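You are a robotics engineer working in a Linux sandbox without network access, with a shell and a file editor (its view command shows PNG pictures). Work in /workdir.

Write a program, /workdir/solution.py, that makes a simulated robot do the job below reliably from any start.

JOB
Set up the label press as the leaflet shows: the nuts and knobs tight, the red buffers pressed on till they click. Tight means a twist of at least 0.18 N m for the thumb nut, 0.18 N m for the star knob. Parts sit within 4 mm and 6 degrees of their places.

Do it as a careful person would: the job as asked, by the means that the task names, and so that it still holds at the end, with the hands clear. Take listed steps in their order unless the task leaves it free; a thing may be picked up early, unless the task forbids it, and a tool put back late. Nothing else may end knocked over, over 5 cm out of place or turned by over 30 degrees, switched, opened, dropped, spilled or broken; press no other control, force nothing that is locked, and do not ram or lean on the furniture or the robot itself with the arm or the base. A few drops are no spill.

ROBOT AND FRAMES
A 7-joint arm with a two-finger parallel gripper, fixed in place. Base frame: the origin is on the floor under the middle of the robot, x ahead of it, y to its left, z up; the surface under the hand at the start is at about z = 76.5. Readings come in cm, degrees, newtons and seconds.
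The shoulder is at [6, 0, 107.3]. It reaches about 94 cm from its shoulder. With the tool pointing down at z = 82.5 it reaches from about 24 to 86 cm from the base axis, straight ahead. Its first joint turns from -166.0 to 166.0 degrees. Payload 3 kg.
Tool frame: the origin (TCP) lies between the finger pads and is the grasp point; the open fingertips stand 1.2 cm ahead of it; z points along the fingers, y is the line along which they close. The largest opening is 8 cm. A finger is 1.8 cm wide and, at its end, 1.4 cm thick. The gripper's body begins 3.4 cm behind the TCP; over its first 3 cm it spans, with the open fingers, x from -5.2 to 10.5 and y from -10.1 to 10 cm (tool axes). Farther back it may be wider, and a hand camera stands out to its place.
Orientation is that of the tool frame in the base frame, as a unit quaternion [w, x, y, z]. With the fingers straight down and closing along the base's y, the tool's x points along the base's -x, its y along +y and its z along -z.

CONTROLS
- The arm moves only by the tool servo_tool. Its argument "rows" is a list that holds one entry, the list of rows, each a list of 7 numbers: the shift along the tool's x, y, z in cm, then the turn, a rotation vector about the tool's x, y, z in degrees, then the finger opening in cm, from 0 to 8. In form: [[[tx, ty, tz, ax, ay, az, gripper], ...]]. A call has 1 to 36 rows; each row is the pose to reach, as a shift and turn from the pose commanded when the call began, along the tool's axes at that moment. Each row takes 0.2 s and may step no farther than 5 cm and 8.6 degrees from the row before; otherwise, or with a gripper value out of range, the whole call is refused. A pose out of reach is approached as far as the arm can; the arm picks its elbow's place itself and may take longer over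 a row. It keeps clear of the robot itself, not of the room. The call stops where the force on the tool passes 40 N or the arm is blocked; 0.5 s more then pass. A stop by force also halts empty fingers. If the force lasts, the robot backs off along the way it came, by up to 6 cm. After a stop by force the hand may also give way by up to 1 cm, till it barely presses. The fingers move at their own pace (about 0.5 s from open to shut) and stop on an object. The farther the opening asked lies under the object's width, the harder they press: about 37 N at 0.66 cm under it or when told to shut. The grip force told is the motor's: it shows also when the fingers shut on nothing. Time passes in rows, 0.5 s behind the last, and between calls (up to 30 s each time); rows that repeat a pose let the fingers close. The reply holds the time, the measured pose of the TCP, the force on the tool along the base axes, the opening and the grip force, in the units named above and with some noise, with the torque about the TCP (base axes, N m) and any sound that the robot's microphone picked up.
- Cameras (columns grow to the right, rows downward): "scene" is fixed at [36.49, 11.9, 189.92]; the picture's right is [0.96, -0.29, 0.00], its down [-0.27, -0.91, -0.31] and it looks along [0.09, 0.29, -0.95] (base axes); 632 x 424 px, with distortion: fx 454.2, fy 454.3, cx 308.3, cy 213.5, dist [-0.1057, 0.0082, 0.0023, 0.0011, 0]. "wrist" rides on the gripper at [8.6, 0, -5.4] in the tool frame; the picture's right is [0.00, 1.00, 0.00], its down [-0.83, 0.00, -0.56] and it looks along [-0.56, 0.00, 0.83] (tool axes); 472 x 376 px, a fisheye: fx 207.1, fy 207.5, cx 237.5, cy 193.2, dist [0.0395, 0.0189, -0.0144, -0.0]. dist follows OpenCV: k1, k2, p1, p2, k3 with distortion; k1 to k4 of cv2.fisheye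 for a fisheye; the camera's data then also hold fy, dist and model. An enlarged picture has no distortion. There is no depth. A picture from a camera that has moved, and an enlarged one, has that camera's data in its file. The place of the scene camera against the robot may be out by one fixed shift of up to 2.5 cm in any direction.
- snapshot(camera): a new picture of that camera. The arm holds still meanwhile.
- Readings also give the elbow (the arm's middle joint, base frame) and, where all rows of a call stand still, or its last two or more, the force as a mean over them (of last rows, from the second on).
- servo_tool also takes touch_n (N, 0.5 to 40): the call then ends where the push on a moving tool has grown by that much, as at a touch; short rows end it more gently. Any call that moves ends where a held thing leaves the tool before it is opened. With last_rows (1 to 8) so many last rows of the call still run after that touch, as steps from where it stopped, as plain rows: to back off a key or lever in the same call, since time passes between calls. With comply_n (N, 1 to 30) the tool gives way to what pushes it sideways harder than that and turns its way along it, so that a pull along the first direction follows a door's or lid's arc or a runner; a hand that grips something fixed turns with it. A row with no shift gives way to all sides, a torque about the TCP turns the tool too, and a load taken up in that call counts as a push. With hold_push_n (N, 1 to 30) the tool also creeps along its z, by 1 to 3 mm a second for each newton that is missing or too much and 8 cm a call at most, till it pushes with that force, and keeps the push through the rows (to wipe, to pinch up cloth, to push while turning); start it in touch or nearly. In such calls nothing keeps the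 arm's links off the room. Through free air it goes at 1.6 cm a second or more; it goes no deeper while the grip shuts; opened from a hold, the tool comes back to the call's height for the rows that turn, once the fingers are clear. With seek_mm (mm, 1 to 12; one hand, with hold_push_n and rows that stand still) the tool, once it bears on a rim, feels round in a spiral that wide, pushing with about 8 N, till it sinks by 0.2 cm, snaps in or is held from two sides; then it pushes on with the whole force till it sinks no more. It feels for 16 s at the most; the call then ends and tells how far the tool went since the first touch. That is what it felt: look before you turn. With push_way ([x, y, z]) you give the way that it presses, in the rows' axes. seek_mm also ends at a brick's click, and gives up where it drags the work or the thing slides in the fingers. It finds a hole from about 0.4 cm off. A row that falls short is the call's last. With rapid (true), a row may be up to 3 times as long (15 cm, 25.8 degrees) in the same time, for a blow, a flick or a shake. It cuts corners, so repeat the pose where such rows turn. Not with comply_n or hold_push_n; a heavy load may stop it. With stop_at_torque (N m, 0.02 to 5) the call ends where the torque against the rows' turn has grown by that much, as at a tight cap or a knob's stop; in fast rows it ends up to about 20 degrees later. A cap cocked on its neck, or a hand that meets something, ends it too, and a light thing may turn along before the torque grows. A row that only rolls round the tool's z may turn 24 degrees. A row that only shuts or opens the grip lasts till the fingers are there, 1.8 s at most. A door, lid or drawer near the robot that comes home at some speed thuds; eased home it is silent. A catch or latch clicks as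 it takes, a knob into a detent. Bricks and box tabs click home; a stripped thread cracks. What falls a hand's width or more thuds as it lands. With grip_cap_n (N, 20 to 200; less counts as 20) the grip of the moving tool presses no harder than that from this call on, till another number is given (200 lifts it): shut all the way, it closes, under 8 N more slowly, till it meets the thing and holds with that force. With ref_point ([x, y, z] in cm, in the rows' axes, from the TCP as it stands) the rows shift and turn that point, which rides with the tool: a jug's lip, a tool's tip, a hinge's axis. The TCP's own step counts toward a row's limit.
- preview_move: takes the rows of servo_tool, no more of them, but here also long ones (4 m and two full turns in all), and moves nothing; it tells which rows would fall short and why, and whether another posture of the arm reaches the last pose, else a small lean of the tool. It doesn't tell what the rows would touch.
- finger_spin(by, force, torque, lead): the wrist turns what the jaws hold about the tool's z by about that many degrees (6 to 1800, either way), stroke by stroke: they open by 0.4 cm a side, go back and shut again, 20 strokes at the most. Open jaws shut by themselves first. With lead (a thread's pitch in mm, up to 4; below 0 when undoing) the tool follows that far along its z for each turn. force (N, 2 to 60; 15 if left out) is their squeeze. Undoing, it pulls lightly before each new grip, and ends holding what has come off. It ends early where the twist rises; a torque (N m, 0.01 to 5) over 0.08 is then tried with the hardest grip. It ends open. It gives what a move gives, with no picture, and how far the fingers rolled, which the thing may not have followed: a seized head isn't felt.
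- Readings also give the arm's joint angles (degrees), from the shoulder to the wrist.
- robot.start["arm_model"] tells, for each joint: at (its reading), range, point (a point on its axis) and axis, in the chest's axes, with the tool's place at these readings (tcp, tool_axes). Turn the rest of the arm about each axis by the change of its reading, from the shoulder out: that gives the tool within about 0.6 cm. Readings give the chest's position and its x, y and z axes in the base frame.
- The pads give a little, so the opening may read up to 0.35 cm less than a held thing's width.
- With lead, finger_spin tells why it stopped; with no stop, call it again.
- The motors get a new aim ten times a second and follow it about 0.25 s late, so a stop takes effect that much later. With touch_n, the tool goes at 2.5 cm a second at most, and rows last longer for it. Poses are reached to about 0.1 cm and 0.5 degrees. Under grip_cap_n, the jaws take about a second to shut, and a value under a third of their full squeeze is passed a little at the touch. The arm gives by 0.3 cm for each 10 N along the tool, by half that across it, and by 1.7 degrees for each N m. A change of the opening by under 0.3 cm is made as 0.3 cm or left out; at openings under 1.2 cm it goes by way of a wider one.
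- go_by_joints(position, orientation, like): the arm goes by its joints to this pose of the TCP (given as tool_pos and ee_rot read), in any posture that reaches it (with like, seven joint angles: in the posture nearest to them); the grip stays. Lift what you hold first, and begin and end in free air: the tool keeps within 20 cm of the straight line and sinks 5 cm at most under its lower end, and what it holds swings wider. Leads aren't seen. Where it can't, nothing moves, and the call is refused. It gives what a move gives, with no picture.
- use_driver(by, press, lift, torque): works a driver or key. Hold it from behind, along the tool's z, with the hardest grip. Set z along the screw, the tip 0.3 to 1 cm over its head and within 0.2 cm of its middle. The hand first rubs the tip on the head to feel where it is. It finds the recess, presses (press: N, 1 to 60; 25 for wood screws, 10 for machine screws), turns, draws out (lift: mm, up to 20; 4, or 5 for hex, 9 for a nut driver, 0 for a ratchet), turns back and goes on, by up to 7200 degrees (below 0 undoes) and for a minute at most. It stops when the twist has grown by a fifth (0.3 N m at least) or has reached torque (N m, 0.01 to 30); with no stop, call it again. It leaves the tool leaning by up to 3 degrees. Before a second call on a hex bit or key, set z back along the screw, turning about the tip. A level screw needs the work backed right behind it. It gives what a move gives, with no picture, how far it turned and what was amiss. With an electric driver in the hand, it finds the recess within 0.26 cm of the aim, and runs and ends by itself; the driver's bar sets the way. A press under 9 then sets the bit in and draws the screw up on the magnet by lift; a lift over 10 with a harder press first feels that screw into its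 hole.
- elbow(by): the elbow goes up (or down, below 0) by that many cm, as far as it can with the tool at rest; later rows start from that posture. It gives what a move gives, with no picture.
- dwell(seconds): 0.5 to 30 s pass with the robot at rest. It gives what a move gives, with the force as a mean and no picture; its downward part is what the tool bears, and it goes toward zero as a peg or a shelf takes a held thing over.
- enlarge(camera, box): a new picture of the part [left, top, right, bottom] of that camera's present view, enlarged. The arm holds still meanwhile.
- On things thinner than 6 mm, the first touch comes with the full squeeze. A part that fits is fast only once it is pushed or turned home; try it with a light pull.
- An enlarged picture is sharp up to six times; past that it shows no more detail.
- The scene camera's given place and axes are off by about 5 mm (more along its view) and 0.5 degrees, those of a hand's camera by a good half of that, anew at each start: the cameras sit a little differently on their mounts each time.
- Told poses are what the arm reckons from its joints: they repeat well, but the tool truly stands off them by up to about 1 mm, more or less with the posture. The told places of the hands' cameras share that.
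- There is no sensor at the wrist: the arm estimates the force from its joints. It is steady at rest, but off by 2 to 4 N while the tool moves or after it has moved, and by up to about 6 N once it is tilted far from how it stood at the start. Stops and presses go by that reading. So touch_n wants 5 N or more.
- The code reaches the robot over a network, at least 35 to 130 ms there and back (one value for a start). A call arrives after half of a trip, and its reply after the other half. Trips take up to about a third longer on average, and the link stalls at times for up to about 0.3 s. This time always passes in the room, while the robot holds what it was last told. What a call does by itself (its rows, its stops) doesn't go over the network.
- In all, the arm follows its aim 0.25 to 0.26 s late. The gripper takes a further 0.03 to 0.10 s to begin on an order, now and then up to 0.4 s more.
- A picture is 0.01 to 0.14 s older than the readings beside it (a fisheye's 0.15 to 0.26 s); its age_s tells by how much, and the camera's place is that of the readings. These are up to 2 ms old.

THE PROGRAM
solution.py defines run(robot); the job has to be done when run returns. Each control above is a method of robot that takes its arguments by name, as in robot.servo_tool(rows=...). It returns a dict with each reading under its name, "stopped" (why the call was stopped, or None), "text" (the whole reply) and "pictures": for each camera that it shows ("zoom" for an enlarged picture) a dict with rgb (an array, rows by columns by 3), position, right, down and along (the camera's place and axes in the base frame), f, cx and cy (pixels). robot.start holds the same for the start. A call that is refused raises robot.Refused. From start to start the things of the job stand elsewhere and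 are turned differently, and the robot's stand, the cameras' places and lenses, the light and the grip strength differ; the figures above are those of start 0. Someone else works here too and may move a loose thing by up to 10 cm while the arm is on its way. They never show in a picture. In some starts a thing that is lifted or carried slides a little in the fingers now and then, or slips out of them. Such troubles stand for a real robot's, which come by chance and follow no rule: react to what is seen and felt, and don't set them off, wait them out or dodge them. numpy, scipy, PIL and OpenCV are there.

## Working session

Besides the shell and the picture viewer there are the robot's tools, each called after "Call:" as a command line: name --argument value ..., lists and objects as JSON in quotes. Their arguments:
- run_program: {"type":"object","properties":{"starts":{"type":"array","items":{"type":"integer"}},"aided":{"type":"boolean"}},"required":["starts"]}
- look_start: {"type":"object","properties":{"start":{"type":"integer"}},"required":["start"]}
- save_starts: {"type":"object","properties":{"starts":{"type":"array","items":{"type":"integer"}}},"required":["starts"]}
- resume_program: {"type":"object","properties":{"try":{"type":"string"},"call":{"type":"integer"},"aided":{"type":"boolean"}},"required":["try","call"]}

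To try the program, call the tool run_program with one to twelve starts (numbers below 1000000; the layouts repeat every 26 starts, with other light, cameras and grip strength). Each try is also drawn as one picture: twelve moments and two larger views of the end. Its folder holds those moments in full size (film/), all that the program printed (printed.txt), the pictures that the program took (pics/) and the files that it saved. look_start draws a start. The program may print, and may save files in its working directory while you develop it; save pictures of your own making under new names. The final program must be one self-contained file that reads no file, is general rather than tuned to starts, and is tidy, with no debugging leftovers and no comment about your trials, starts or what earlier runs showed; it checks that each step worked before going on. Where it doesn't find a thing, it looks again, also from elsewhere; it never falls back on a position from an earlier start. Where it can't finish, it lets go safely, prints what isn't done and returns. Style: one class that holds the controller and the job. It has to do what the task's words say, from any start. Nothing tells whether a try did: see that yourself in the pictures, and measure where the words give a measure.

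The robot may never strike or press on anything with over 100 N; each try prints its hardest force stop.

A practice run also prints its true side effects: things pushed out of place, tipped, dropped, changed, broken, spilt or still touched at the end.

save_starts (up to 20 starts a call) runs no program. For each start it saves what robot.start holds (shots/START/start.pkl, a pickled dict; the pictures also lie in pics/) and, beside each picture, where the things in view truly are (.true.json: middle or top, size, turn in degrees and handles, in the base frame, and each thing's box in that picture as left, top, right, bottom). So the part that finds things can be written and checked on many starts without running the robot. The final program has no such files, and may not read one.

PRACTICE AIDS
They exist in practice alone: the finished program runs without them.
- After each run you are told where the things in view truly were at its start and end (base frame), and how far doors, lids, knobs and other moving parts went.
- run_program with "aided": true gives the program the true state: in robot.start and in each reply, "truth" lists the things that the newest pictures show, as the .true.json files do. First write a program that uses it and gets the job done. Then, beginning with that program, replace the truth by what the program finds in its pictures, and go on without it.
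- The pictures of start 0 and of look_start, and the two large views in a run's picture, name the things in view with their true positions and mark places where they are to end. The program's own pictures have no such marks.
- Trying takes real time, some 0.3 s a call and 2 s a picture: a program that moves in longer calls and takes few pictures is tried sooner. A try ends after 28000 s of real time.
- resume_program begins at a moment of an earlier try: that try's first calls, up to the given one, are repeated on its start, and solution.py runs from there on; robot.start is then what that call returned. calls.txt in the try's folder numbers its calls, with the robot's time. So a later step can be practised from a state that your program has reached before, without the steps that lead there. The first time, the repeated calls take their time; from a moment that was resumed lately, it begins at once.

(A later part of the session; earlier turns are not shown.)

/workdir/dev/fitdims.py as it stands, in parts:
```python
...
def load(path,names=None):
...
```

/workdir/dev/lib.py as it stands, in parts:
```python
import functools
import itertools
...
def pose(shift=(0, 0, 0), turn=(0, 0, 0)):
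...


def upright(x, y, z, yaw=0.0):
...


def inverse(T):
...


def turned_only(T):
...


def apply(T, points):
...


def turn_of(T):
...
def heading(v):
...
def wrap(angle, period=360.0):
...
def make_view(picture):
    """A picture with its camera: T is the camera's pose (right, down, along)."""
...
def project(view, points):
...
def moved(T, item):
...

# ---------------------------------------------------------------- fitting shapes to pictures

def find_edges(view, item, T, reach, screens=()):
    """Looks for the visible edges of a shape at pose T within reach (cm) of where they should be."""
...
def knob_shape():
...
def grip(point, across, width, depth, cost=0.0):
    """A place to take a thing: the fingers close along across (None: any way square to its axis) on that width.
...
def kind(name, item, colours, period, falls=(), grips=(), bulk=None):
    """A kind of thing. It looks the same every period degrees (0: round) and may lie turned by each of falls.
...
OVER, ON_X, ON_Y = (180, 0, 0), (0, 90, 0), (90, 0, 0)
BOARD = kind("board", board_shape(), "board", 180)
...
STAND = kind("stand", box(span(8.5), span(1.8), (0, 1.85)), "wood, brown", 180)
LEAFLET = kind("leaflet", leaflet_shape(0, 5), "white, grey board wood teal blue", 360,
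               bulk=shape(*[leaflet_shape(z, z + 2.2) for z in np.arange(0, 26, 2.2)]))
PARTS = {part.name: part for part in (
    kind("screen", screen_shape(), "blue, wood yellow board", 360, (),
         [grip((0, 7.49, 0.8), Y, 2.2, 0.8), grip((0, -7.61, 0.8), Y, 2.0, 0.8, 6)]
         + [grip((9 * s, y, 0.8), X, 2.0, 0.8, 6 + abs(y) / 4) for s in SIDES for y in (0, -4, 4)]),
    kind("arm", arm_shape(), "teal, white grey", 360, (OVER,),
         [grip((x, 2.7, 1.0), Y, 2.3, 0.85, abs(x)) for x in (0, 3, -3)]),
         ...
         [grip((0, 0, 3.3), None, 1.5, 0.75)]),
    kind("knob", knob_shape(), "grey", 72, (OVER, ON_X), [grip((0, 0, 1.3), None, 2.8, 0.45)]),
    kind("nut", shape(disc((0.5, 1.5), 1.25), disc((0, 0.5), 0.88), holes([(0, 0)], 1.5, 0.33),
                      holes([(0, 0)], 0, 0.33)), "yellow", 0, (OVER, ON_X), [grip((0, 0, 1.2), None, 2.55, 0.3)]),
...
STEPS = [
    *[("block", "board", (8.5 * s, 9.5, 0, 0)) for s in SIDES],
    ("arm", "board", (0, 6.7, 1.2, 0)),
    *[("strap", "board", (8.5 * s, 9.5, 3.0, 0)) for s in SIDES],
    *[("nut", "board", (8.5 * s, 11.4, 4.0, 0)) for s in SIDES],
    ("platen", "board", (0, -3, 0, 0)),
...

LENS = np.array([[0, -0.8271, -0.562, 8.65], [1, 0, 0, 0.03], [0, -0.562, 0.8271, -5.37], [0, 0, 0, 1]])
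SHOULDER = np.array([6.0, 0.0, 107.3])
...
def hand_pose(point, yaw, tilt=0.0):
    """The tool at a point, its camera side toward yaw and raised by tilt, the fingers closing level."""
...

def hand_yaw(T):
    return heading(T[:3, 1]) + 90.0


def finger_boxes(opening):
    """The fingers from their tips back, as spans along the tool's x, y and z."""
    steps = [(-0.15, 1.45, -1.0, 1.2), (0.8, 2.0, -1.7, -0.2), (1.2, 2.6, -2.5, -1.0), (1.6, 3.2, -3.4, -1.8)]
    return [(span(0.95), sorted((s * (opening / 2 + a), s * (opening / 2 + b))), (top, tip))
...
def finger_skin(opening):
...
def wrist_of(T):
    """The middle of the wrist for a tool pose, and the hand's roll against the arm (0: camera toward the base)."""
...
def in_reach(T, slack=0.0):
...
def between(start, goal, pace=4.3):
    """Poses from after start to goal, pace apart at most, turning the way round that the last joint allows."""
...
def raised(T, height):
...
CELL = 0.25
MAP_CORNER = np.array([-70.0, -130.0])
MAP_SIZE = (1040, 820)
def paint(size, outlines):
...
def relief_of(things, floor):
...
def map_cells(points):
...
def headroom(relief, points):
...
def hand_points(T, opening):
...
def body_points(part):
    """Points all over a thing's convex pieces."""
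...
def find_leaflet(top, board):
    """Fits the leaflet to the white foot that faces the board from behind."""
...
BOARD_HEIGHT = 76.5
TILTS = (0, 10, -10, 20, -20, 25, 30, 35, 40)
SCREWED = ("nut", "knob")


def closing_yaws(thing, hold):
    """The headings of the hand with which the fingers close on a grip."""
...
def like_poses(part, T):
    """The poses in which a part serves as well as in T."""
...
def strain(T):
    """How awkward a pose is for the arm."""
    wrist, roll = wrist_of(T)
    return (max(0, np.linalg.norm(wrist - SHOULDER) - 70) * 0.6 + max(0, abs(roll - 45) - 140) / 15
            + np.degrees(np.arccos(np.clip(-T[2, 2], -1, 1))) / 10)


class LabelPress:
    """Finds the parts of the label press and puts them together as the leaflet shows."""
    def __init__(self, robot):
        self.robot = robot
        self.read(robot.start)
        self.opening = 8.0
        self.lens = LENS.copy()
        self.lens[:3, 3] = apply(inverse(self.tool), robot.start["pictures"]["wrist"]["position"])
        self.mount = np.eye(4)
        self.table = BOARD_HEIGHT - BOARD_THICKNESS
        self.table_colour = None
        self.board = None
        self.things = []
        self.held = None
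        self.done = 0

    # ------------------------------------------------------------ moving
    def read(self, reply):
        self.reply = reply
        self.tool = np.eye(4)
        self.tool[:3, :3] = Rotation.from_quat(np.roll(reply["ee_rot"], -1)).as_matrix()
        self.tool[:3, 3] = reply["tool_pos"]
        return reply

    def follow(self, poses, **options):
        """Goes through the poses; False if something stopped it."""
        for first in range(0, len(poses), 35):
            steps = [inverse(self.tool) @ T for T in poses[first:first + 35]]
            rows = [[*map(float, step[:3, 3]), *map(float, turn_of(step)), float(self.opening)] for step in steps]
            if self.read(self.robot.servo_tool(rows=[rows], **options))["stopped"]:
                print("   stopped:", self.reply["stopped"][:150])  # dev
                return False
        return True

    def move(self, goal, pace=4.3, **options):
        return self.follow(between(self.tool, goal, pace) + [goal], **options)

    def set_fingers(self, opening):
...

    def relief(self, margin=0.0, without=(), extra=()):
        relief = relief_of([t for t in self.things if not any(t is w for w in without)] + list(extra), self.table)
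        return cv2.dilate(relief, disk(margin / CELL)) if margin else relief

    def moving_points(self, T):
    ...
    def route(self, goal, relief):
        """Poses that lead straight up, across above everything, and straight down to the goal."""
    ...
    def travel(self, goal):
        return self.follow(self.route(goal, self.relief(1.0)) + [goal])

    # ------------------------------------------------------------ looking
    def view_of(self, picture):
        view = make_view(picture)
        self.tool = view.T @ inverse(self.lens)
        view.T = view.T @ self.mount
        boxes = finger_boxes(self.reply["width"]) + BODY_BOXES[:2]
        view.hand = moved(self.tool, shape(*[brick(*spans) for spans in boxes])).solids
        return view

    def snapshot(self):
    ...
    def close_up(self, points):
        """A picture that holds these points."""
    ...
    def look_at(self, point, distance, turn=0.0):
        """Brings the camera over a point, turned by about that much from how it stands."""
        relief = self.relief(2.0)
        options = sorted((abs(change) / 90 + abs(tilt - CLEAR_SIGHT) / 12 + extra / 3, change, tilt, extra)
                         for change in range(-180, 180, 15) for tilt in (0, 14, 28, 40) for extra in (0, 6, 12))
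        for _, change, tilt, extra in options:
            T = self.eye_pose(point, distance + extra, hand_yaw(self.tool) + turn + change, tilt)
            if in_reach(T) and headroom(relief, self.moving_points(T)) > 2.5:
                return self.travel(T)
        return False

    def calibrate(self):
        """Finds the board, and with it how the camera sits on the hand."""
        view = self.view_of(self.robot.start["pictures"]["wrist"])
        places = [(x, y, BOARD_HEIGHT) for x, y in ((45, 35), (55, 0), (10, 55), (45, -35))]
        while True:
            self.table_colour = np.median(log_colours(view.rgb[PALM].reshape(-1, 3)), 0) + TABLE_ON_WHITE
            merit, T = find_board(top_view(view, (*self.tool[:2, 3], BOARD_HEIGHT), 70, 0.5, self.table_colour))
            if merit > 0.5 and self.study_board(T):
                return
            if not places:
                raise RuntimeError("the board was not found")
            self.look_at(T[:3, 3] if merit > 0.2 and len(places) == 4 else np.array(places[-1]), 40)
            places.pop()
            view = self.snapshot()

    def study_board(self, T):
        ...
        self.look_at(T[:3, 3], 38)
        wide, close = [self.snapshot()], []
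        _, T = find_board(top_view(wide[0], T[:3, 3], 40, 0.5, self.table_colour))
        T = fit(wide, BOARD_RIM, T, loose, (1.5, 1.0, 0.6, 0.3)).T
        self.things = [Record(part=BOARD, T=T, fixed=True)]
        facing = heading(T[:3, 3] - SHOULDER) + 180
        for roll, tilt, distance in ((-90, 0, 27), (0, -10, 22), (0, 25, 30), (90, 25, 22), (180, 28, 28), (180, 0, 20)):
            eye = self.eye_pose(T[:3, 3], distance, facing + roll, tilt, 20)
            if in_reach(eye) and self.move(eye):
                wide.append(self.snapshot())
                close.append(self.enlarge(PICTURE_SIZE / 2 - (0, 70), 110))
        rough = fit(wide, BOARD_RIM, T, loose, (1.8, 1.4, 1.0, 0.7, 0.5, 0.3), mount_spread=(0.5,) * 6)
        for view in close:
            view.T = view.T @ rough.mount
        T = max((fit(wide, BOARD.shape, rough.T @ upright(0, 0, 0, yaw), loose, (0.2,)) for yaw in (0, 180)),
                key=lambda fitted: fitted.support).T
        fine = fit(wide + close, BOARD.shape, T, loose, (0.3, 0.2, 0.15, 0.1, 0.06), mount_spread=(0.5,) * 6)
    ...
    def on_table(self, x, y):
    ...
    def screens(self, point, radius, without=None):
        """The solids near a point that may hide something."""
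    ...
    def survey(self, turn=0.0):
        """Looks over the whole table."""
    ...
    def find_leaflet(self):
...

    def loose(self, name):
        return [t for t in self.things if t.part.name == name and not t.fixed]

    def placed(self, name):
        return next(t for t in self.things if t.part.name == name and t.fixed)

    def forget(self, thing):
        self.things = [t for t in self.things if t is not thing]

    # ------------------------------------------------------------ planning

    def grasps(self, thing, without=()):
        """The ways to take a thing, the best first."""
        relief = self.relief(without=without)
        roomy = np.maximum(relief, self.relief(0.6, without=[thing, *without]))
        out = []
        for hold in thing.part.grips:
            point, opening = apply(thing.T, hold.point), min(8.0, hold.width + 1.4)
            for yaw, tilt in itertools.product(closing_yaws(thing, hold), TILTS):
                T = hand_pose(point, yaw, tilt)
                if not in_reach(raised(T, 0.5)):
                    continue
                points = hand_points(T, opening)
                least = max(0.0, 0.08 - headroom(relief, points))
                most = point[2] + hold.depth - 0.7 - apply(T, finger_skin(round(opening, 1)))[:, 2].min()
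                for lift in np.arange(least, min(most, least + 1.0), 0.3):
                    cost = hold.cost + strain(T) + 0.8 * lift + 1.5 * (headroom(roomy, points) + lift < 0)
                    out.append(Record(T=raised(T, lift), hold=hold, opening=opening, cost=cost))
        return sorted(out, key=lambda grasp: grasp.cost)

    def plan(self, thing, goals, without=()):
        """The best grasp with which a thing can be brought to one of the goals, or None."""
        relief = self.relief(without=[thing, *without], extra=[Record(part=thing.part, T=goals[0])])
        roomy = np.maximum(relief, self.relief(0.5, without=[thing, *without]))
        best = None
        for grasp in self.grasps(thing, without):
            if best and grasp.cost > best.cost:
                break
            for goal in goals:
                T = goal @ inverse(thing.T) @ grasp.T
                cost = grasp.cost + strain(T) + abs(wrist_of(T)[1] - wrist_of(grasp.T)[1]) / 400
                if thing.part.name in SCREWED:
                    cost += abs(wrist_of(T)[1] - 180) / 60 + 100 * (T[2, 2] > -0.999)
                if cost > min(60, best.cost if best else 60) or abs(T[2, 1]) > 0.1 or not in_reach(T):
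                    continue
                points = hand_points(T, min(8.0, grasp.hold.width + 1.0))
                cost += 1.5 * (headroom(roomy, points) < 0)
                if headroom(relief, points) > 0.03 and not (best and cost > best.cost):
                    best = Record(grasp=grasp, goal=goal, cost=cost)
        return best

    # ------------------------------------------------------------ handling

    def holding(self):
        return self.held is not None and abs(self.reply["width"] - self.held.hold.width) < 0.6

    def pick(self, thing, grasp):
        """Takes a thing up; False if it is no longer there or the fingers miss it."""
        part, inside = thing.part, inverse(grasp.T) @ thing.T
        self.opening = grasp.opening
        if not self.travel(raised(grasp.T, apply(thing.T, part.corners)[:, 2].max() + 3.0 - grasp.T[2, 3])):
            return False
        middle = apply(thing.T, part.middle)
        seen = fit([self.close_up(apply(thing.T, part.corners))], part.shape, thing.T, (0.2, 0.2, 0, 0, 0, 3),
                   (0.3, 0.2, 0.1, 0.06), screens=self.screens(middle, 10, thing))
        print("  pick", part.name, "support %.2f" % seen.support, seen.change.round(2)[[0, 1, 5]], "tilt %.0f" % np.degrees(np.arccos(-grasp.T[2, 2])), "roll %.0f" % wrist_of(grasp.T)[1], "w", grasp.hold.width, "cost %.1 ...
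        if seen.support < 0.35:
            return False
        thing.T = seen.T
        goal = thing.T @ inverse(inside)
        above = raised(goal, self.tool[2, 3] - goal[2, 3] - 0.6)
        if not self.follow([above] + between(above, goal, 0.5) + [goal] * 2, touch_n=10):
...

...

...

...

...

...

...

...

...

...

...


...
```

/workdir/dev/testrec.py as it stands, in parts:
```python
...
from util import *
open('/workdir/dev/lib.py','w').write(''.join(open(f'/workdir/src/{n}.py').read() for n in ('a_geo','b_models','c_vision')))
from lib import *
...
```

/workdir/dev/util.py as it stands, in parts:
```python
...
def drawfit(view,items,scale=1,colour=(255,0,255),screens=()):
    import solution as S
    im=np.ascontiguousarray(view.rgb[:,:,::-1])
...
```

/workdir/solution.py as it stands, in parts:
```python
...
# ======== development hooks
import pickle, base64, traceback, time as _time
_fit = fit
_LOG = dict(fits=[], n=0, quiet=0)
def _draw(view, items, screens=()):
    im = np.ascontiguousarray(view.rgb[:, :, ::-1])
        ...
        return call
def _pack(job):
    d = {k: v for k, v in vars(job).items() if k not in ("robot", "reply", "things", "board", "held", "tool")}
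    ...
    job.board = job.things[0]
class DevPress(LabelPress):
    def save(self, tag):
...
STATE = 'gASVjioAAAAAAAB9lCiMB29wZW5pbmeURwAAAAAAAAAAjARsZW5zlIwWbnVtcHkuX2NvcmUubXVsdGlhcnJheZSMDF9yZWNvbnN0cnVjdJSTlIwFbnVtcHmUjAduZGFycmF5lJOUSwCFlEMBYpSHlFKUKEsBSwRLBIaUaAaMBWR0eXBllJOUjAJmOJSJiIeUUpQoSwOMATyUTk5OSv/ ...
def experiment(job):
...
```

```bash
cd /workdir; cp src/d_job.py dev/d_job_v1.py; python3 - <<'EOF'
import re
p='/workdir/src/b_models.py'; s=open(p).read()
s=s.replace("LENS = np.array([[0, -0.8271, -0.562, 8.65], [1, 0, 0, 0.03], [0, -0.562, 0.8271, -5.37], [0, 0, 0, 1]])",
"LENS = np.array([[0, -0.8271, -0.562, 8.63], [1, 0, 0, 0], [0, -0.562, 0.8271, -5.37], [0, 0, 0, 1]])")
s=s.replace('''    kind("knob", knob_shape(), "grey", 72, (OVER, ON_X), [grip((0, 0, 1.3), None, 2.8, 0.45)]),''',
'''    kind("knob", knob_shape(), "grey", 72, (OVER, ON_X),
         [grip((0, 0, 1.3), upright(0, 0, 0, yaw)[:3, 0], 2.8, 0.45) for yaw in range(0, 360, 72)]),''')
s=s.replace('''def hand_yaw(T):
    return heading(T[:3, 1]) + 90.0
''','''def hand_yaw(T):
    return heading(T[:3, 1]) + 90.0


def hand_lean(T):
    return float(np.degrees(np.arccos(np.clip(-T[2, 2], -1, 1))))
''')
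open(p,'w').write(s)

p='/workdir/src/d_job.py'; s=open(p).read()
head,rest=s.split("    # ------------------------------------------------------------ planning\n")
head=head.replace('''TILTS = (0, 10, -10, 20, -20, 25, 30, 35, 40)
SCREWED = ("nut", "knob")
''','''TALLEST_PART = 5.5
TILTS = (0, 10, -10, 20, -20, 25, -25, 30, 35, 40, 45, 50, 55, 60)
SCREWED = ("nut", "knob")
PRESSED = ("buffer",)
TWIST = 0.3
PITCH_MM = 1.0
ATTEMPTS = 9
''')
head=head.replace('''    return (max(0, np.linalg.norm(wrist - SHOULDER) - 70) * 0.6 + max(0, abs(roll - 45) - 140) / 15
            + np.degrees(np.arccos(np.clip(-T[2, 2], -1, 1))) / 10)
''','''    return max(0, np.linalg.norm(wrist - SHOULDER) - 70) * 0.6 + max(0, abs(roll - 45) - 140) / 15 + hand_lean(T) / 10


def middle_of(thing):
    return apply(thing.T, thing.part.middle)


def corners_of(thing):
    return apply(thing.T, thing.part.corners)
''')
head=head.replace('''        self.read(robot.start)
        self.opening = 8.0
        self.lens = LENS.copy()
        self.lens[:3, 3] = apply(inverse(self.tool), robot.start["pictures"]["wrist"]["position"])
''','''        self.offset = np.zeros(3)
        self.read(robot.start)
        self.opening = 8.0
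''')
head=head.replace('''        self.held = None
        self.done = 0
''','''        self.ground = None
        self.held = None
        self.shunned = []
        self.done = 0
''')
head=head.replace('''        self.reply = reply
        self.tool = np.eye(4)''','''        """Takes in a reply. The offset brings told tool poses into the frame of the camera's told places."""
        self.reply = reply
        self.tool = np.eye(4)''')
head=head.replace('self.tool[:3, 3] = reply["tool_pos"]','self.tool[:3, 3] = reply["tool_pos"] + self.offset')
head=head.replace('''                print("   stopped:", self.reply["stopped"][:150])  # dev
                return False
        return True

    def move(self, goal, pace=4.3, **options):
        return self.follow(between(self.tool, goal, pace) + [goal], **options)
''','''                if "as was asked" not in self.reply["stopped"]: print("   stopped:", self.reply["stopped"][:150], self.reply["time"])  # dev
                return False
        return True

    def go(self, poses):
        """Goes through the poses in free air, and checks that the hand got there with all that it held."""
        arrived = self.follow(poses + poses[-1:])
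        if self.held and not self.holding():
            raise RuntimeError(f"the {self.held.part.name} slipped out of the fingers")
        miss = inverse(poses[-1]) @ self.tool
        if not arrived or np.linalg.norm(miss[:3, 3]) > 0.8 or np.linalg.norm(turn_of(miss)) > 4:
            print("   miss", miss[:3, 3].round(1), turn_of(miss).round(0), self.reply["joint angles"], self.reply["text"][-200:])  # dev
            self.shunned.append(poses[-1])
            raise RuntimeError("the arm did not get where it was sent")

    def move(self, goal, pace=4.3):
        self.go(between(self.tool, goal, pace))
''')
head=head.replace('''    def relief(self, margin=0.0, without=(), extra=()):
        relief = relief_of([t for t in self.things if not any(t is w for w in without)] + list(extra), self.table)''',
'''    def relief(self, margin=0.0, without=()):
        relief = relief_of([t for t in self.things if not any(t is w for w in without)], self.table)''')
head=head.replace('''        return self.follow(self.route(goal, self.relief(1.0)) + [goal])
''','''        """Goes to a pose high enough to clear any loose part, as one may have been moved."""
        self.go(self.route(goal, np.maximum(self.relief(1.0), self.table + TALLEST_PART - 0.5)))

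    def dislike(self, T):
        """How awkward a pose is, the more so where the hand has failed before."""
        return strain(T) + sum(3.0 for bad in self.shunned if np.linalg.norm((bad - T)[:2, 3]) < 1.5
                               and np.linalg.norm(turn_of(inverse(bad) @ T)) < 20)
''')
head=head.replace('''        self.tool = view.T @ inverse(self.lens)
''','''        tool = view.T @ inverse(LENS)
        self.tool, self.offset = tool, self.offset + tool[:3, 3] - self.tool[:3, 3]
''')
head=head.replace("self.lens","LENS")
head=head.replace('''            if in_reach(T) and headroom(relief, self.moving_points(T)) > 2.5:
                return self.travel(T)
        return False
''','''            if in_reach(T) and self.dislike(T) < strain(T) + 1 and headroom(relief, self.moving_points(T)) > 2.5:
                self.travel(T)
                return True
        return False
''')
head=head.replace("if in_reach(eye) and self.move(eye):","if in_reach(eye) and self.follow(between(self.tool, eye) + [eye]):")
head=head.replace('''        view = self.view_of(self.robot.start["pictures"]["wrist"])
        places''','''        view = self.snapshot()
        places''')
head=head.replace('''    def loose(self, name):
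        return [t for t in self.things if t.part.name == name and not t.fixed]
''','''    def get_bearings(self):
        """Finds the board, the leaflet and the loose parts; the table reaches at least as far as they do."""
        self.calibrate()
        self.move(raised(self.tool, 12))
        self.find_leaflet()
        self.survey()
        corners = np.vstack([corners_of(t) for t in self.things if t.fixed or t.quality > 0.7])
        self.ground = paint(MAP_SIZE, [(corners[:, :2] - MAP_CORNER) / CELL]) > 0
        print([(t.part.name, round(t.quality, 2)) for t in self.things if not t.fixed])  # dev
        return True

    def remeasure(self, thing):
        """Measures the pose of a placed part anew, from two sides."""
        views = []
        for turn in (0, 90):
            if self.look_at(middle_of(thing), 20, turn):
                views.append(self.close_up(corners_of(thing)))
        seen = fit(views, thing.part.shape, thing.T, (0.15, 0.15, 0.02, 0.2, 0.05, 1), (0.25, 0.15, 0.1, 0.06),
                   thing.T[:3, :3], self.screens(middle_of(thing), 15, thing))
        print("  remeasured support %.2f" % seen.support, seen.change.round(2))  # dev
        if seen.support > 0.4:
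            thing.T = seen.T

    def locate(self, name, goals):
        """The handiest loose part of a kind, freshly seen from near by."""
        def trouble(thing):
            plan = self.plan(thing, goals)
            return (plan.cost if plan else 20) + 60 * max(0, 0.7 - thing.quality)

        for turn in (0, 90, 90, 90):
            if not self.loose(name):
                self.survey(90)
            if self.loose(name):
                middle = middle_of(min(self.loose(name), key=trouble))
                for distance in (18 + PARTS[name].size.max(), 36):
                    self.scan(middle, distance, turn)
                    near = [t for t in self.loose(name) if t.quality > 0.55 and np.linalg.norm(middle_of(t) - middle) < 12]
                    if near:
                        return min(near, key=lambda t: np.linalg.norm(middle_of(t) - middle))
                self.things = [t for t in self.things if t.fixed or t.part.name != name or t.quality > 0.55]
        raise RuntimeError(f"no loose {name} was found")

    def loose(self, name):
        return [t for t in self.things if t.part.name == name and not t.fixed]
''')
tail='''    # ------------------------------------------------------------ planning

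    def grasps(self, thing, without=()):
        """The ways to take a thing, the best first."""
        relief = self.relief(without=without)
        roomy = np.maximum(relief, self.relief(0.6, without=[thing, *without]))
        out = []
        for hold in thing.part.grips:
            point, opening = apply(thing.T, hold.point), min(8.0, hold.width + 1.4)
            for yaw, tilt in itertools.product(closing_yaws(thing, hold), TILTS):
                T = hand_pose(point, yaw, tilt)
                if not in_reach(raised(T, 0.5)):
                    continue
                points = hand_points(T, opening)
                least = max(0.0, 0.08 - headroom(relief, points))
                most = point[2] + hold.depth - 0.7 - apply(T, finger_skin(round(opening, 1)))[:, 2].min()
                for lift in np.arange(least, min(most, least + 1.0), 0.3):
                    cost = hold.cost + self.dislike(T) + 0.8 * lift + 1.5 * (headroom(roomy, points) + lift < 0)
                    out.append(Record(T=raised(T, lift), hold=hold, opening=opening, cost=cost))
        return sorted(out, key=lambda grasp: grasp.cost)

    def suits(self, part, T, width, relief):
        """Whether the hand can put a part home in this pose."""
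        lean = 2.5 if part.name in SCREWED else 12 if part.name in PRESSED else 26
        return (hand_lean(T) < lean and abs(T[2, 1]) < 0.15 and in_reach(T)
                and headroom(relief, hand_points(T, min(8.0, width + 1.0))) > 0.03)

    def plan(self, thing, goals):
        """The best grasp with which a thing can be brought straight to one of the goals, or None."""
        relief, roomy = self.relief(without=[thing]), self.relief(0.5, without=[thing])
        best = None
        for grasp in self.grasps(thing):
            if best and grasp.cost > best.cost:
                break
            for goal in goals if hand_lean(goals[0] @ inverse(thing.T) @ grasp.T) < 26 else []:
                T = goal @ inverse(thing.T) @ grasp.T
                cost = grasp.cost + self.dislike(T) + abs(wrist_of(T)[1] - wrist_of(grasp.T)[1]) / 400
                if thing.part.name in SCREWED:
                    cost += abs(wrist_of(T)[1] - 170) / 60
                if not (best and cost > best.cost) and self.suits(thing.part, T, grasp.hold.width, relief):
                    cost += 1.5 * (headroom(roomy, hand_points(T, min(8.0, grasp.hold.width + 1.0))) < 0)
                    if not (best and cost > best.cost):
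                        best = Record(grasp=grasp, goal=goal, cost=cost)
        return best

    def free_spots(self, part, near, without=(), avoid=None):
        """A few places on the table with room for a part and for the hand, the handiest first."""
        def distances(free):
            return cv2.distanceTransform(free.astype(np.uint8), cv2.DIST_L2, 5)[map_cells(spots)] * CELL

        spots = np.array([self.on_table(x, y) for x in range(-50, 51) for y in range(-16, 21)])
        relief, out = self.relief(without=without), []
        room = distances(self.ground & (relief <= self.table + 0.01)) - np.linalg.norm(part.size[:2]) / 2
        reach = np.linalg.norm((spots - SHOULDER)[:, :2], axis=1)
        cost = (np.clip(4 - room, 0, None) + np.clip(13 - distances(relief < self.table + 3.5), 0, None) / 3
                + np.clip(np.abs(reach - 57) - 13, 0, None) / 2 + np.linalg.norm(spots - near, axis=1) / 30)
        if avoid is not None:
            cost += np.clip(16 - np.linalg.norm(spots - avoid, axis=1), 0, None)
        for index in np.argsort(cost):
            if room[index] > 0.5 and len(out) < 6 and all(np.linalg.norm(spots[index] - s.point) > 6 for s in out):
                out.append(Record(point=spots[index], cost=cost[index]))
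        return out

    def landing(self, part, inside, width, spots, relief):
        """The best way to set a held part down on one of the spots, upright if it can be, or None."""
        level = heading((-inside[2, 2], inside[0, 2]))
        base = part.corners[part.corners[:, 2] < 0.01]
        tipping = heading((part.middle[2], np.ptp(base[:, :2], axis=0).min() / 2))
        tilts = [(level - np.sign(level) * slant, slant / 4) for slant in range(0, int(min(0.7 * tipping, 45)) + 1, 5)]
        if abs(level) > 120:
            tilts += [(level - np.sign(level) * (90 + slant), 15 + slant / 4) for slant in range(0, 21, 5)]
        best = None
        for (tilt, slant), spot, yaw in itertools.product(tilts, spots, range(0, 360, 30)):
            goal = hand_pose((0, 0, 0), yaw, tilt) @ inside
            goal[:3, 3] += spot.point - (*apply(goal, part.middle)[:2], apply(goal, part.corners)[:, 2].min())
            T = goal @ inverse(inside)
            cost = slant + spot.cost + self.dislike(T) + abs(wrap(yaw - heading(spot.point - SHOULDER))) * abs(tilt) / 2000
            if not (best and cost > best.cost) and -35 < tilt < 95 and in_reach(T):
                if headroom(relief, hand_points(T, min(8.0, width + 1.0))) > -0.05:
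                    best = Record(goal=goal, cost=cost)
        return best

    def plan_shift(self, thing, avoid=None):
        """The best grasp with which a thing can be set down on a free spot, or None."""
        spots = self.free_spots(thing.part, middle_of(thing), [thing], avoid)
        relief, best, tried = self.relief(0.3, without=[thing]), None, set()
        for grasp in self.grasps(thing):
            inside = inverse(grasp.T) @ thing.T
            way = (*inside[:3, 2].round(1), *apply(inside, thing.part.middle).round(1)[[0, 2]])
            if way not in tried and not (best and grasp.cost + spots[0].cost > best.cost):
                tried.add(way)
                landing = self.landing(thing.part, inside, grasp.hold.width, spots, relief)
                if landing and not (best and grasp.cost + landing.cost > best.cost):
                    best = Record(grasp=grasp, spots=spots, cost=grasp.cost + landing.cost)
        return best

    # ------------------------------------------------------------ handling

    def holding(self):
        return self.held is not None and abs(self.reply["width"] - self.held.hold.width) < 0.7

    def held_pose(self):
        return self.tool @ self.held.inside

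    def pick(self, thing, grasp):
        """Takes a thing up, after a last look from just above it."""
        part, inside = thing.part, inverse(grasp.T) @ thing.T
        self.opening = grasp.opening
        self.travel(raised(grasp.T, corners_of(thing)[:, 2].max() + 3.0 - grasp.T[2, 3]))
        seen = fit([self.close_up(corners_of(thing))], part.shape, thing.T, (0.2, 0.2, 0, 0, 0, 3),
                   (0.3, 0.2, 0.1, 0.06), screens=self.screens(middle_of(thing), 10, thing))
        print("  pick", part.name, "support %.2f" % seen.support, seen.change.round(2)[[0, 1, 5]], "tilt %.0f" % hand_lean(grasp.T), "roll %.0f" % wrist_of(grasp.T)[1], "w", grasp.hold.width, "cost %.1f" % grasp.cost)  # dev
        if seen.support < 0.45:
            raise RuntimeError(f"the {part.name} is not where it was")
        thing.T = seen.T
        goal = thing.T @ inverse(inside)
        above = raised(goal, self.tool[2, 3] - goal[2, 3] - 0.6)
        self.shunned.append(goal)
        if not self.follow([above] + between(above, goal, 0.5) + [goal] * 2, touch_n=10):
            raise RuntimeError(f"the fingers met something on their way to the {part.name}")
        self.set_fingers(0.0)
        inside = inverse(self.tool) @ thing.T
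        inside[1, 3] -= apply(inside, grasp.hold.point)[1]
        self.held = Record(part=part, hold=grasp.hold, inside=inside, points=body_points(part))
        print("   width", self.reply["width"], "grip", self.reply["grip_force"], "F", self.reply["force"], "at", apply(inside, grasp.hold.point).round(2))  # dev
        self.forget(thing)
        if not self.holding():
            raise RuntimeError(f"the fingers missed the {part.name}")
        self.shunned.pop()
        self.move(raised(self.tool, 2.0), 0.7)

    def check_hold(self):
        """Measures how the held part sits in the fingers, where it may have slid or turned."""
        part, before, axes = self.held.part, self.held_pose(), self.tool[:3, :3]
        view = self.close_up(np.vstack([apply(raised(before, z), part.corners) for z in (-0.8, 0.2)]))
        pivot = pose(apply(before, self.held.hold.point)) @ turned_only(self.tool)
        reaches = (0.3, 0.2, 0.12, 0.08, 0.05)
        firm = fit([view], part.shape, before, (0.15, 0.1, 0.03, 1, 1, 2), reaches, axes)
        slips = [(0, 0, 0)] if firm.support > 0.8 else itertools.product((0, 0.5, -0.5), (0, 0.5, 1), (0, 10, -10))
        slid = max((fit([view], part.shape, pivot @ pose((x, 0, z), (0, turn, 0)) @ inverse(pivot) @ before,
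                        (0.4, 0.1, 0.4, 2, 6, 2), (0.4, *reaches), axes) for x, z, turn in slips), key=lambda f: f.support)
        seen = slid if slid.support > firm.support + 0.07 else firm
        print("   in hand %.2f" % firm.support, firm.change.round(2), "| free %.2f" % slid.support, ((slid.T - before)[:3, 3] @ axes).round(2), (turn_of(slid.T @ inverse(before)) @ axes).round(1), "SLID" * (seen is slid))  # dev
        if seen.support < 0.45:
            raise RuntimeError(f"the {part.name} can't be made out in the fingers")
        self.held.inside = inverse(self.tool) @ seen.T

    def hover(self, goal):
        """Brings the held part over its goal and measures the hold; tells how high it has to start."""
        entry = -headroom(self.relief(0.6), apply(goal, self.held.points))
        self.travel(raised(goal, entry + 1.3) @ inverse(self.held.inside))
        self.check_hold()
        return entry

    def gap_to(self, goal):
        return float(self.held_pose()[2, 3] - goal[2, 3])

    def lower(self, goal, force=7):
        """Lowers the held part on to its goal till it touches; tells how far above the goal it stopped."""
        seat = goal @ inverse(self.held.inside)
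        start = raised(seat, self.tool[2, 3] - seat[2, 3] - 0.1)
        self.follow(between(self.tool, start) + between(start, raised(seat, -0.7), 0.2), touch_n=force)
        print("   lowered: gap %.2f" % self.gap_to(goal), "off", (inverse(goal) @ self.held_pose())[:2, 3].round(2), turn_of(inverse(goal) @ self.held_pose()).round(1), "F", self.reply["force"], self.reply.get("sound", ""))  # dev
        return self.gap_to(goal)

    def feel_in(self, goal, force=10):
        """Feels round for the hole, pressing straight down; tells how far above the goal the part then is."""
        self.follow([self.tool] * 3, hold_push_n=force, seek_mm=3, push_way=[float(v) for v in -self.tool[2, :3]])
        print("   seek: gap %.2f" % self.gap_to(goal), "off", (inverse(goal) @ self.held_pose())[:2, 3].round(2), "F", self.reply["force"], [l for l in self.reply["text"].split("\\n") if "click" in l or "sound" in l or "heard" in l])  # dev
        return self.gap_to(goal)

    def start_thread(self, goal):
        """Turns the held nut or knob on its stud under a light push; tells whether it then resists a light pull."""
        if self.gap_to(goal) > 0.9:
            return False
        axis, turn = self.held_pose(), min(270, wrist_of(self.tool)[1] + 95)
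        self.follow([axis @ upright(0, 0, 0, -angle) @ inverse(self.held.inside) for angle in np.arange(8, turn, 8)],
                    hold_push_n=6)
        before = self.tool
        print("   rolled: gap %.2f" % self.gap_to(goal), "off", (inverse(goal) @ self.held_pose())[:2, 3].round(2), "F", self.reply["force"])  # dev
        self.follow(between(before, raised(before, 0.45), 0.15))
        rise = self.tool[2, 3] - before[2, 3]
        print("   pulled: rise %.2f" % rise, "F", self.reply["force"])  # dev
        self.follow([raised(self.tool, -0.27)] * 2)
        return rise < 0.17

    def tighten(self, goal):
        """Spins the nut or knob down till the twist has risen to TWIST."""
        for _ in range(5):
            reply = self.read(self.robot.finger_spin(by=1080, torque=TWIST, lead=1.2 * PITCH_MM))
            print("   spin: gap %.2f" % self.gap_to(goal), "off", (inverse(goal) @ self.held_pose())[:2, 3].round(2), reply["text"].split("chest axes")[1].split("\\n")[1:], reply["time"])  # dev
            if "torque asked" in (reply["stopped"] or ""):
                return True
        return False

    def press_home(self, goal):
        """Presses the held buffer on to its pin; tells whether it clicked."""
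        for force in (20, 30):
            self.feel_in(goal, force)
            if "click" in self.reply["text"]:
                return True
        return self.gap_to(goal) < 0.1

    def seat(self, goal):
        """Brings the held part on to its studs or into its seat."""
        name = self.held.part.name
        for _ in range(3):
            entry = self.hover(goal)
            if not self.suits(self.held.part, raised(goal, 0.15) @ inverse(self.held.inside), self.held.hold.width, self.relief()):
                raise RuntimeError(f"the {name} has turned in the fingers")
            for height in (0.8, 0.5, 0.25):
                self.move(raised(goal, entry + height) @ inverse(self.held.inside), 0.3)
            print("   over: entry %.2f" % entry, "off", (inverse(goal) @ self.held_pose())[:2, 3].round(2))  # dev
            gap = self.lower(goal)
            if name in SCREWED:
                seated = self.start_thread(goal)
            elif name in PRESSED:
                seated = self.press_home(goal)
            else:
                seated = gap < 0.3 or self.feel_in(goal) < 0.3 or self.lower(goal, 12) < 0.4
            if seated:
                return
        raise RuntimeError(f"the {name} did not go on")

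    def let_go(self, T):
        """Opens the fingers a little and lifts them clear of the part, which is taken to be at T."""
        thing = Record(part=self.held.part, T=T, fixed=False, quality=0.6)
        self.set_fingers(min(8.0, self.held.hold.width + 1.0))
        self.held = None
        self.things.append(thing)
        self.move(raised(self.tool, max(corners_of(thing)[:, 2].max() + 3.5 - self.tool[2, 3], 2)), 1.0)
        return thing

    def set_down(self, spots):
        """Sets the held part down on one of the spots."""
        held, goal = self.held, None
        for measured in (False, True):
            spots = spots if goal is None else sorted(spots, key=lambda s: np.linalg.norm(s.point - goal[:3, 3]))[:1]
            landing = self.landing(held.part, held.inside, held.hold.width, spots, self.relief(0.3))
            if landing is None and goal is None:
                raise RuntimeError(f"there is no room for the {held.part.name}")
            goal = landing.goal if landing else goal
            self.travel(raised(goal, 1.5) @ inverse(held.inside))
            if not measured:
                with contextlib.suppress(RuntimeError):
                    self.check_hold()
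        self.lower(goal)
        self.let_go(self.held_pose())

    def confirm(self, thing, goal):
        """Whether a thing is seen to sit at its goal; if so, it counts as fixed."""
        self.set_fingers(8.0)
        seen = fit([self.close_up(apply(goal, thing.part.corners))], thing.part.shape, thing.T,
                   (0.15, 0.15, 0.05, 1, 1, 3), (0.3, 0.2, 0.1, 0.06), screens=self.screens(goal[:3, 3], 12, thing))
        error = inverse(goal) @ seen.T
        print("   placed support %.2f" % seen.support, error[:3, 3].round(2), turn_of(error).round(1))  # dev
        thing.T, thing.fixed = upright(*seen.T[:2, 3], goal[2, 3], heading(seen.T[:3, 0])), True
        return True

    def recover(self):
        """Gets the hand free after a setback: a part that is still held is set down, a lost one is looked for."""
        if self.holding():
            self.set_down(self.free_spots(self.held.part, self.tool[:3, 3]))
            return
        below = np.array([*self.tool[:2, 3], self.table])
        if self.opening < 0.1:
            self.set_fingers(min(8.0, self.reply["width"] + 2.0))
        self.held = None
        self.move(raised(self.tool, max(self.table + 12 - self.tool[2, 3], 1)), 1.5)
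        if self.ground is not None:
            self.scan(below, 32)

    # ------------------------------------------------------------ the job

    def make_way(self, thing):
        """Sets a part that can't be fitted from where it lies down elsewhere, or else one that is in the way."""
        plan, avoid = self.plan_shift(thing), middle_of(thing)
        if plan is None:
            others = sorted((t for t in self.things if t is not thing and not t.fixed and t.part.grips),
                            key=lambda t: np.linalg.norm(corners_of(t) - avoid, axis=1).min())
            blocking = next((others[:n] for n in range(1, 5) if self.grasps(thing, others[:n])), [])
            thing, plan = next(((t, p) for t in blocking[::-1] if (p := self.plan_shift(t, avoid))), (thing, None))
        if plan is None:
            raise RuntimeError(f"the {thing.part.name} can't be taken where it lies")
        print("  shifting", thing.part.name)  # dev
        self.pick(thing, plan.grasp)
        self.set_down(plan.spots)

    def install(self, name, host, place):
        """One attempt at a step of the leaflet; False if it only prepared the way."""
        if host != "board":
            self.remeasure(self.placed(host))
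        goals = like_poses(PARTS[name], self.placed(host).T @ upright(*place))
        thing = self.locate(name, goals)
        plan = self.plan(thing, goals)
        if plan is None:
            self.make_way(thing)
            return False
        self.pick(thing, plan.grasp)
        self.seat(plan.goal)
        if name in SCREWED and not self.tighten(plan.goal):
            raise RuntimeError(f"the {name} did not come tight")
        seat = upright(*self.held_pose()[:2, 3], plan.goal[2, 3], heading(self.held_pose()[:3, 0]))
        return self.confirm(self.let_go(seat), plan.goal)

    def persist(self, action, *arguments):
        """Tries an action till it reports success, freeing the hand after each setback."""
        setback = False
        for _ in range(ATTEMPTS):
            try:
                if setback:
                    self.recover()
                setback = False
                if action(*arguments):
                    return True
            except (RuntimeError, self.robot.Refused) as trouble:
                print("Setback:", trouble)
                setback = True
        return False

    def work(self):
        if self.ground is not None or self.persist(self.get_bearings):
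            while self.done < len(STEPS) and self.persist(self.install, *STEPS[self.done]):
                self.done += 1
        with contextlib.suppress(RuntimeError, self.robot.Refused):
            if self.held:
                self.recover()
            self.move(raised(self.tool, max(self.table + 25 - self.tool[2, 3], 1)))
        left = [name for name, _, _ in STEPS[self.done:]]
        print("Not done: " + ", ".join(left) if left else "The label press is set up.")


def run(robot):
    LabelPress(robot).work()
'''
open(p,'w').write(head+tail)
p='/workdir/src/a_geo.py'; s=open(p).read()
s=s.replace("import functools","import contextlib\nimport functools",1); open(p,'w').write(s)
EOF
cat > dev/hooks.py <<'EOF'


# ======== development hooks
import pickle, base64, traceback, time as _time, sys as _s
_fit = fit
_LOG = dict(n=0, last=None)
def _draw(view, items, screens=()):
    im = np.ascontiguousarray(view.rgb[:, :, ::-1])
    for item, T in items:
        e = find_edges(view, item, T, 0.01, [*view.hand, *screens])
        if len(e.index):
            for p in project(view, apply(T, e.points)):
                cv2.circle(im, (int(p[0] * 16), int(p[1] * 16)), 12, (255, 0, 255), -1, cv2.LINE_AA, 4)
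    return im
def _slim(v):
    return {k: x for k, x in vars(v).items() if k != "light"}
def fit(views, item, T, *a, **k):
    out = _fit(views, item, T, *a, **k)
    who = _s._getframe(1).f_code.co_name
    if who not in ("judge", "study_board", "<genexpr>", "<listcomp>") and views:
        name = next((n for n, p in PARTS.items() if p.shape is item), "x")
        tag = "f%03d_%s_%s" % (_LOG["n"], who, name)
        cv2.imwrite(tag + ".jpg", _draw(views[-1], [(item, out.T)], k.get("screens", a[3] if len(a) > 3 else ())))
        pickle.dump(dict(views=[_slim(v) for v in views], name=name, T=T, a=a, k=k, out=out, tool=_LOG["job"].tool), open(tag + ".pkl", "wb"))
    return out
class _Counter:
    def __init__(s, robot): s._r = robot
    def __getattr__(s, n):
        x = getattr(s._r, n)
        if n in ("start", "Refused"): return x
        def call(**k):
            _LOG["n"] += 1
            r = x(**k)
            open("log.txt", "a").write("%d %s %s -> %s\n" % (_LOG["n"], n, {a: (len(b[0]) if a == "rows" else b) for a, b in k.items()}, " | ".join(l for l in r.get("text", "").split("\n") if not l.startswith(("chest", "elbow")))[:900]))
            if r.get("truth"): _LOG["truth"] = r["truth"]
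            return r
        return call
def _pack(job):
    d = {k: v for k, v in vars(job).items() if k not in ("robot", "reply", "things", "board", "held", "tool")}
    def one(t): return {**{k: v for k, v in vars(t).items() if k not in ("cover",)}, "part": t.part.name}
    d["things"] = [one(t) for t in job.things]
    d["held"] = one(job.held) if job.held else None
    d["ground"] = None if job.ground is None else cv2.convexHull(cv2.findNonZero(job.ground.astype(np.uint8)))[:, 0]
    d["n"] = _LOG["n"]
    return d
def _unpack(job, d):
    kinds = {**PARTS, "board": BOARD, "stand": STAND, "leaflet": LEAFLET}
    d = dict(d); _LOG["n"] = d.pop("n")
    def one(t): return Record(**{**t, "part": kinds[t["part"]]})
    vars(job).update(d)
    job.things = [one(t) for t in d["things"]]
    job.held = one(d["held"]) if d["held"] else None
    job.ground = None if d["ground"] is None else paint(MAP_SIZE, [d["ground"].astype(float)]) > 0
    job.board = job.things[0]
class DevPress(LabelPress):
    def save(self, tag):
        pickle.dump(_pack(self), open("state_%03d_%s.pkl" % (_LOG["n"], tag), "wb"))
    def install(self, name, *a):
        print("STEP", self.done, name, "t", self.reply["time"], "call", _LOG["n"], "cpu %.0f" % _time.process_time())
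        self.save("step%d" % self.done)
        return super().install(name, *a)
    def recover(self):
        self.save("recover")
        return super().recover()
    def enlarge(self, *a):
        _LOG["view"] = super().enlarge(*a)
        return _LOG["view"]
    def scan(self, point, *a, **k):
        before = _pack(self); t = _time.process_time(); _LOG["view"] = None
        out = super().scan(point, *a, **k)
        v = _LOG["view"]
        if v is None: print("   no view for scan"); return out
        cv2.imwrite("f%03d_scan.jpg" % _LOG["n"], _draw(v, [(t.part.shape, t.T) for t in self.things if not t.fixed]))
        pickle.dump(dict(view=_slim(v), before=before, point=point, cpu=_time.process_time() - t), open("f%03d_scan.pkl" % _LOG["n"], "wb"))
        return out
def run(robot):
    real = robot
    if STATE:
        d = pickle.loads(base64.b64decode(STATE))
        start = dict(robot.start); start["pictures"] = {"wrist": d.pop("wrist")}
        robot = _Counter(robot); robot.start = start
        if "ee_rot" not in start: start.update(real.dwell(seconds=0.5), pictures=start["pictures"])
        job = DevPress(robot); _LOG["job"] = job; _unpack(job, d); job.read(start)
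    else:
        job = DevPress(_Counter(robot)); _LOG["job"] = job
    try:
        experiment(job) if "experiment" in globals() else job.work()
    finally:
        job.save("end")
EOF
cat > dev/build.py <<'EOF'
"""build.py [final] | [state.pkl] [experiment.py]"""
import sys,pickle,base64,re,numpy as np
src=''.join(open(f'/workdir/src/{n}.py').read() for n in ('a_geo','b_models','c_vision','d_job'))
a=sys.argv[1:]
hooks=open('/workdir/dev/hooks.py').read()
if a and a[0]=='final':
    out=''.join(l for l in src.splitlines(True) if not l.rstrip().endswith('# dev'))
else:
    state=None
    if a and a[0].endswith('.pkl'):
        d=pickle.load(open(a.pop(0),'rb')); w=dict(pickle.load(open('/workdir/shots/0/start.pkl','rb'))['pictures']['wrist']); w['rgb']=np.zeros((4,4,3),np.uint8); d['wrist']=w
        state=base64.b64encode(pickle.dumps(d)).decode(); print('resume at call',d['n'])
    out=src+hooks+f'\nSTATE = {state!r}\n'+(open(a[0]).read() if a else '')
open('/workdir/solution.py','w').write(out)
open('/workdir/dev/lib.py','w').write(src+'\nimport pickle\n_LOG={}\n'+hooks[hooks.index('def _pack'):hooks.index('class DevPress')])
compile(out,'solution','exec')
EOF
python3 dev/build.py
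cat > dev/testplan.py <<'EOF'
"""Plans the whole job offline on true layouts."""
import sys; sys.path.insert(0,'/workdir/dev')
from util import *
import lib as S
np.set_printoptions(precision=1,suppress=True,linewidth=150)
def setup(s):
    class R: start=pickle.load(open(f'/workdir/shots/{s}/start.pkl','rb'))
    job=S.LabelPress(R); job.table=74.5
    th={}
    for c in ('scene','wrist'):
        for t in json.load(open(f'/workdir/shots/{s}/pics/000_{c}.true.json'))['things']: th[(t['name'],tuple(t['centre']))]=t
    v=S.make_view(R.start['pictures']['scene'])
    return job,th,v
if __name__=='__main__':
    job,th,v=setup(0)
    for t in th.values(): print(t)
EOF
python3 dev/testplan.py | cut -c1-220; ls runs/010_start3; cat dev/testrec.py | head -30
```

```text
{'name': 'bearing block', 'centre': [61.4, 51.8, 76.0], 'size': [2.2, 6.2, 3.0], 'yaw': 68.0, 'tilt': 0, 'foot_top_z': [74.5, 77.5], 'box': [259, 208, 279, 233]}
{'name': 'bearing strap', 'centre': [69.8, 1.9, 75.0], 'size': [2.2, 6.2, 1.0], 'yaw': -103.0, 'tilt': 0, 'foot_top_z': [74.5, 75.5], 'box': [105, 227, 116, 243]}
{'name': 'guide peg', 'centre': [64.8, 32.5, 77.2], 'size': [1.5, 1.5, 5.4], 'yaw': -33.0, 'tilt': 0, 'foot_top_z': [74.5, 79.9], 'box': [193, 226, 200, 241]}
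{'name': 'bearing block', 'centre': [66.7, 23.2, 76.0], 'size': [2.2, 6.2, 3.0], 'yaw': -10.0, 'tilt': 0, 'foot_top_z': [74.5, 77.5], 'box': [155, 226, 178, 242]}
{'name': 'bearing strap', 'centre': [86.8, 35.6, 75.0], 'size': [2.2, 6.2, 1.0], 'yaw': 89.0, 'tilt': 0, 'foot_top_z': [74.5, 75.5], 'box': [210, 267, 219, 279]}
{'name': 'guide peg', 'centre': [47.4, 61.1, 77.2], 'size': [1.5, 1.5, 5.4], 'yaw': -95.0, 'tilt': 0, 'foot_top_z': [74.5, 79.9], 'box': [309, 171, 320, 185]}
{'name': 'hinge arm', 'centre': [6.4, 70.4, 76.4], 'size': [20.0, 7.7, 3.8], 'yaw': -52.0, 'tilt': 0, 'foot_top_z': [74.5, 78.3], 'box': [316, -46, 443, 62]}
{'name': 'label platen', 'centre': [57.2, 26.9, 75.3], 'size': [11.0, 5.6, 1.6], 'yaw': 56.0, 'tilt': 0, 'foot_top_z': [74.5, 76.1], 'box': [150, 188, 196, 225]}
{'name': 'label screen', 'centre': [23.5, 83.1, 75.3], 'size': [20.0, 17.2, 1.6], 'yaw': -115.0, 'tilt': 0, 'foot_top_z': [74.5, 76.1], 'box': [342, 7, 459, 145]}
{'name': 'screen clamp', 'centre': [7.3, 55.9, 75.0], 'size': [11.0, 2.0, 1.0], 'yaw': -66.0, 'tilt': 0, 'foot_top_z': [74.5, 75.5], 'box': [270, -38, 342, 5]}
{'name': 'label squeegee', 'centre': [70.1, 15.9, 77.2], 'size': [8.0, 1.8, 5.5], 'yaw': -149.0, 'tilt': 0, 'foot_top_z': [74.5, 80.0], 'box': [131, 229, 157, 245]}
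{'name': 'sealed ink pot', 'centre': [72.2, 44.7, 76.6], 'size': [4.2, 4.2, 4.2], 'yaw': 18.0, 'tilt': 0, 'foot_top_z': [74.5, 78.7], 'box': [234, 241, 248, 259]}
{'name': 'thumb nut', 'centre': [22.1, 38.2, 75.2], 'size': [2.6, 2.6, 1.5], 'yaw': 50.0, 'tilt': 0, 'foot_top_z': [74.5, 76.0], 'box': [198, 46, 213, 60]}
{'name': 'rubber buffer', 'centre': [31.0, 29.9, 75.4], 'size': [1.6, 1.6, 1.8], 'yaw': 84.0, 'tilt': 0, 'foot_top_z': [74.5, 76.3], 'box': [162, 98, 172, 108]}
{'name': 'thumb nut', 'centre': [77.6, 7.0, 75.2], 'size': [2.6, 2.6, 1.5], 'yaw': -170.0, 'tilt': 0, 'foot_top_z': [74.5, 76.0]}
{'name': 'rubber buffer', 'centre': [45.1, 21.1, 75.4], 'size': [1.6, 1.6, 1.8], 'yaw': 155.0, 'tilt': 0, 'foot_top_z': [74.5, 76.3], 'box': [137, 161, 146, 170]}
calls.txt
film
film.png
log.pkl
pics
printed.txt
solution.py
import sys; sys.path.insert(0,'dev')
from util import *
open('/workdir/dev/lib.py','w').write(''.join(open(f'/workdir/src/{n}.py').read() for n in ('a_geo','b_models','c_vision')))
from lib import *
import lib; sys.modules['solution']=lib
COL=dict(table=(70,90,120),board=(140,200,210),white=(255,255,255),grey=(128,128,128),teal=(160,160,0),yellow=(0,255,255),wood=(0,140,255),red=(0,0,255),blue=(255,0,0),brown=(80,0,120),green=(0,200,0))
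def labelim(top): 
    im=np.array([COL[n] for n in SHADE_NAMES],np.uint8)[top.shades]; im[~top.seen]=0; return im
def table_colour(views,B):
    P=apply(B,[(s*x,y,-2) for s in SIDES for x in np.arange(20.5,27) for y in np.arange(-16,17)])
    out=[]
    for v in views:
        px=project(v,P); ok=in_picture(v,px)&~hidden(P,v.T[:3,3],v.hand,0); out.append(log_colours(sample(v.rgb.astype(np.float32),px[None])[0][ok]))
    return np.median(np.vstack(out),0)
def centre(v,z):
    ray=v.T[:3,:3]@np.r_[(np.array([236,280])-v.c)/v.f,1]; return v.T[:3,3]+ray*(z-v.T[2,3])/ray[2]
def loadlog(s):
    B,m,log=pickle.load(open(glob.glob(f'runs/010_start{s}/log.pkl')[0],'rb'))
    for n,v in log: v.light=cv2.GaussianBlur(v.rgb.astype(np.float32)**GAMMA,(0,0),0.7)
    return B,m,log
if __name__=='__main__':
  ims=[]; import collections; Q=collections.defaultdict(list)
  for s in map(int,sys.argv[1:]):
    B,m,log=loadlog(s); z=B[2,3]-2
    tc=table_colour([v for n,v in log if n=='calwide'],B); tr=truth(s)
    def level_at(xy,margin):
        gap=(np.abs(apply(inverse(B),(*xy,0))[:2])-(18.5,13.5)).max()
        return [l for l,ok in ((z,gap>-margin),(z+2,gap<margin)) if ok]
    v=[v for n,v in log if n=='calwide'][1]
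    t0=time.time(); top=top_view(v,apply(B,(0,25,-2)),55,0.3,tc)
```

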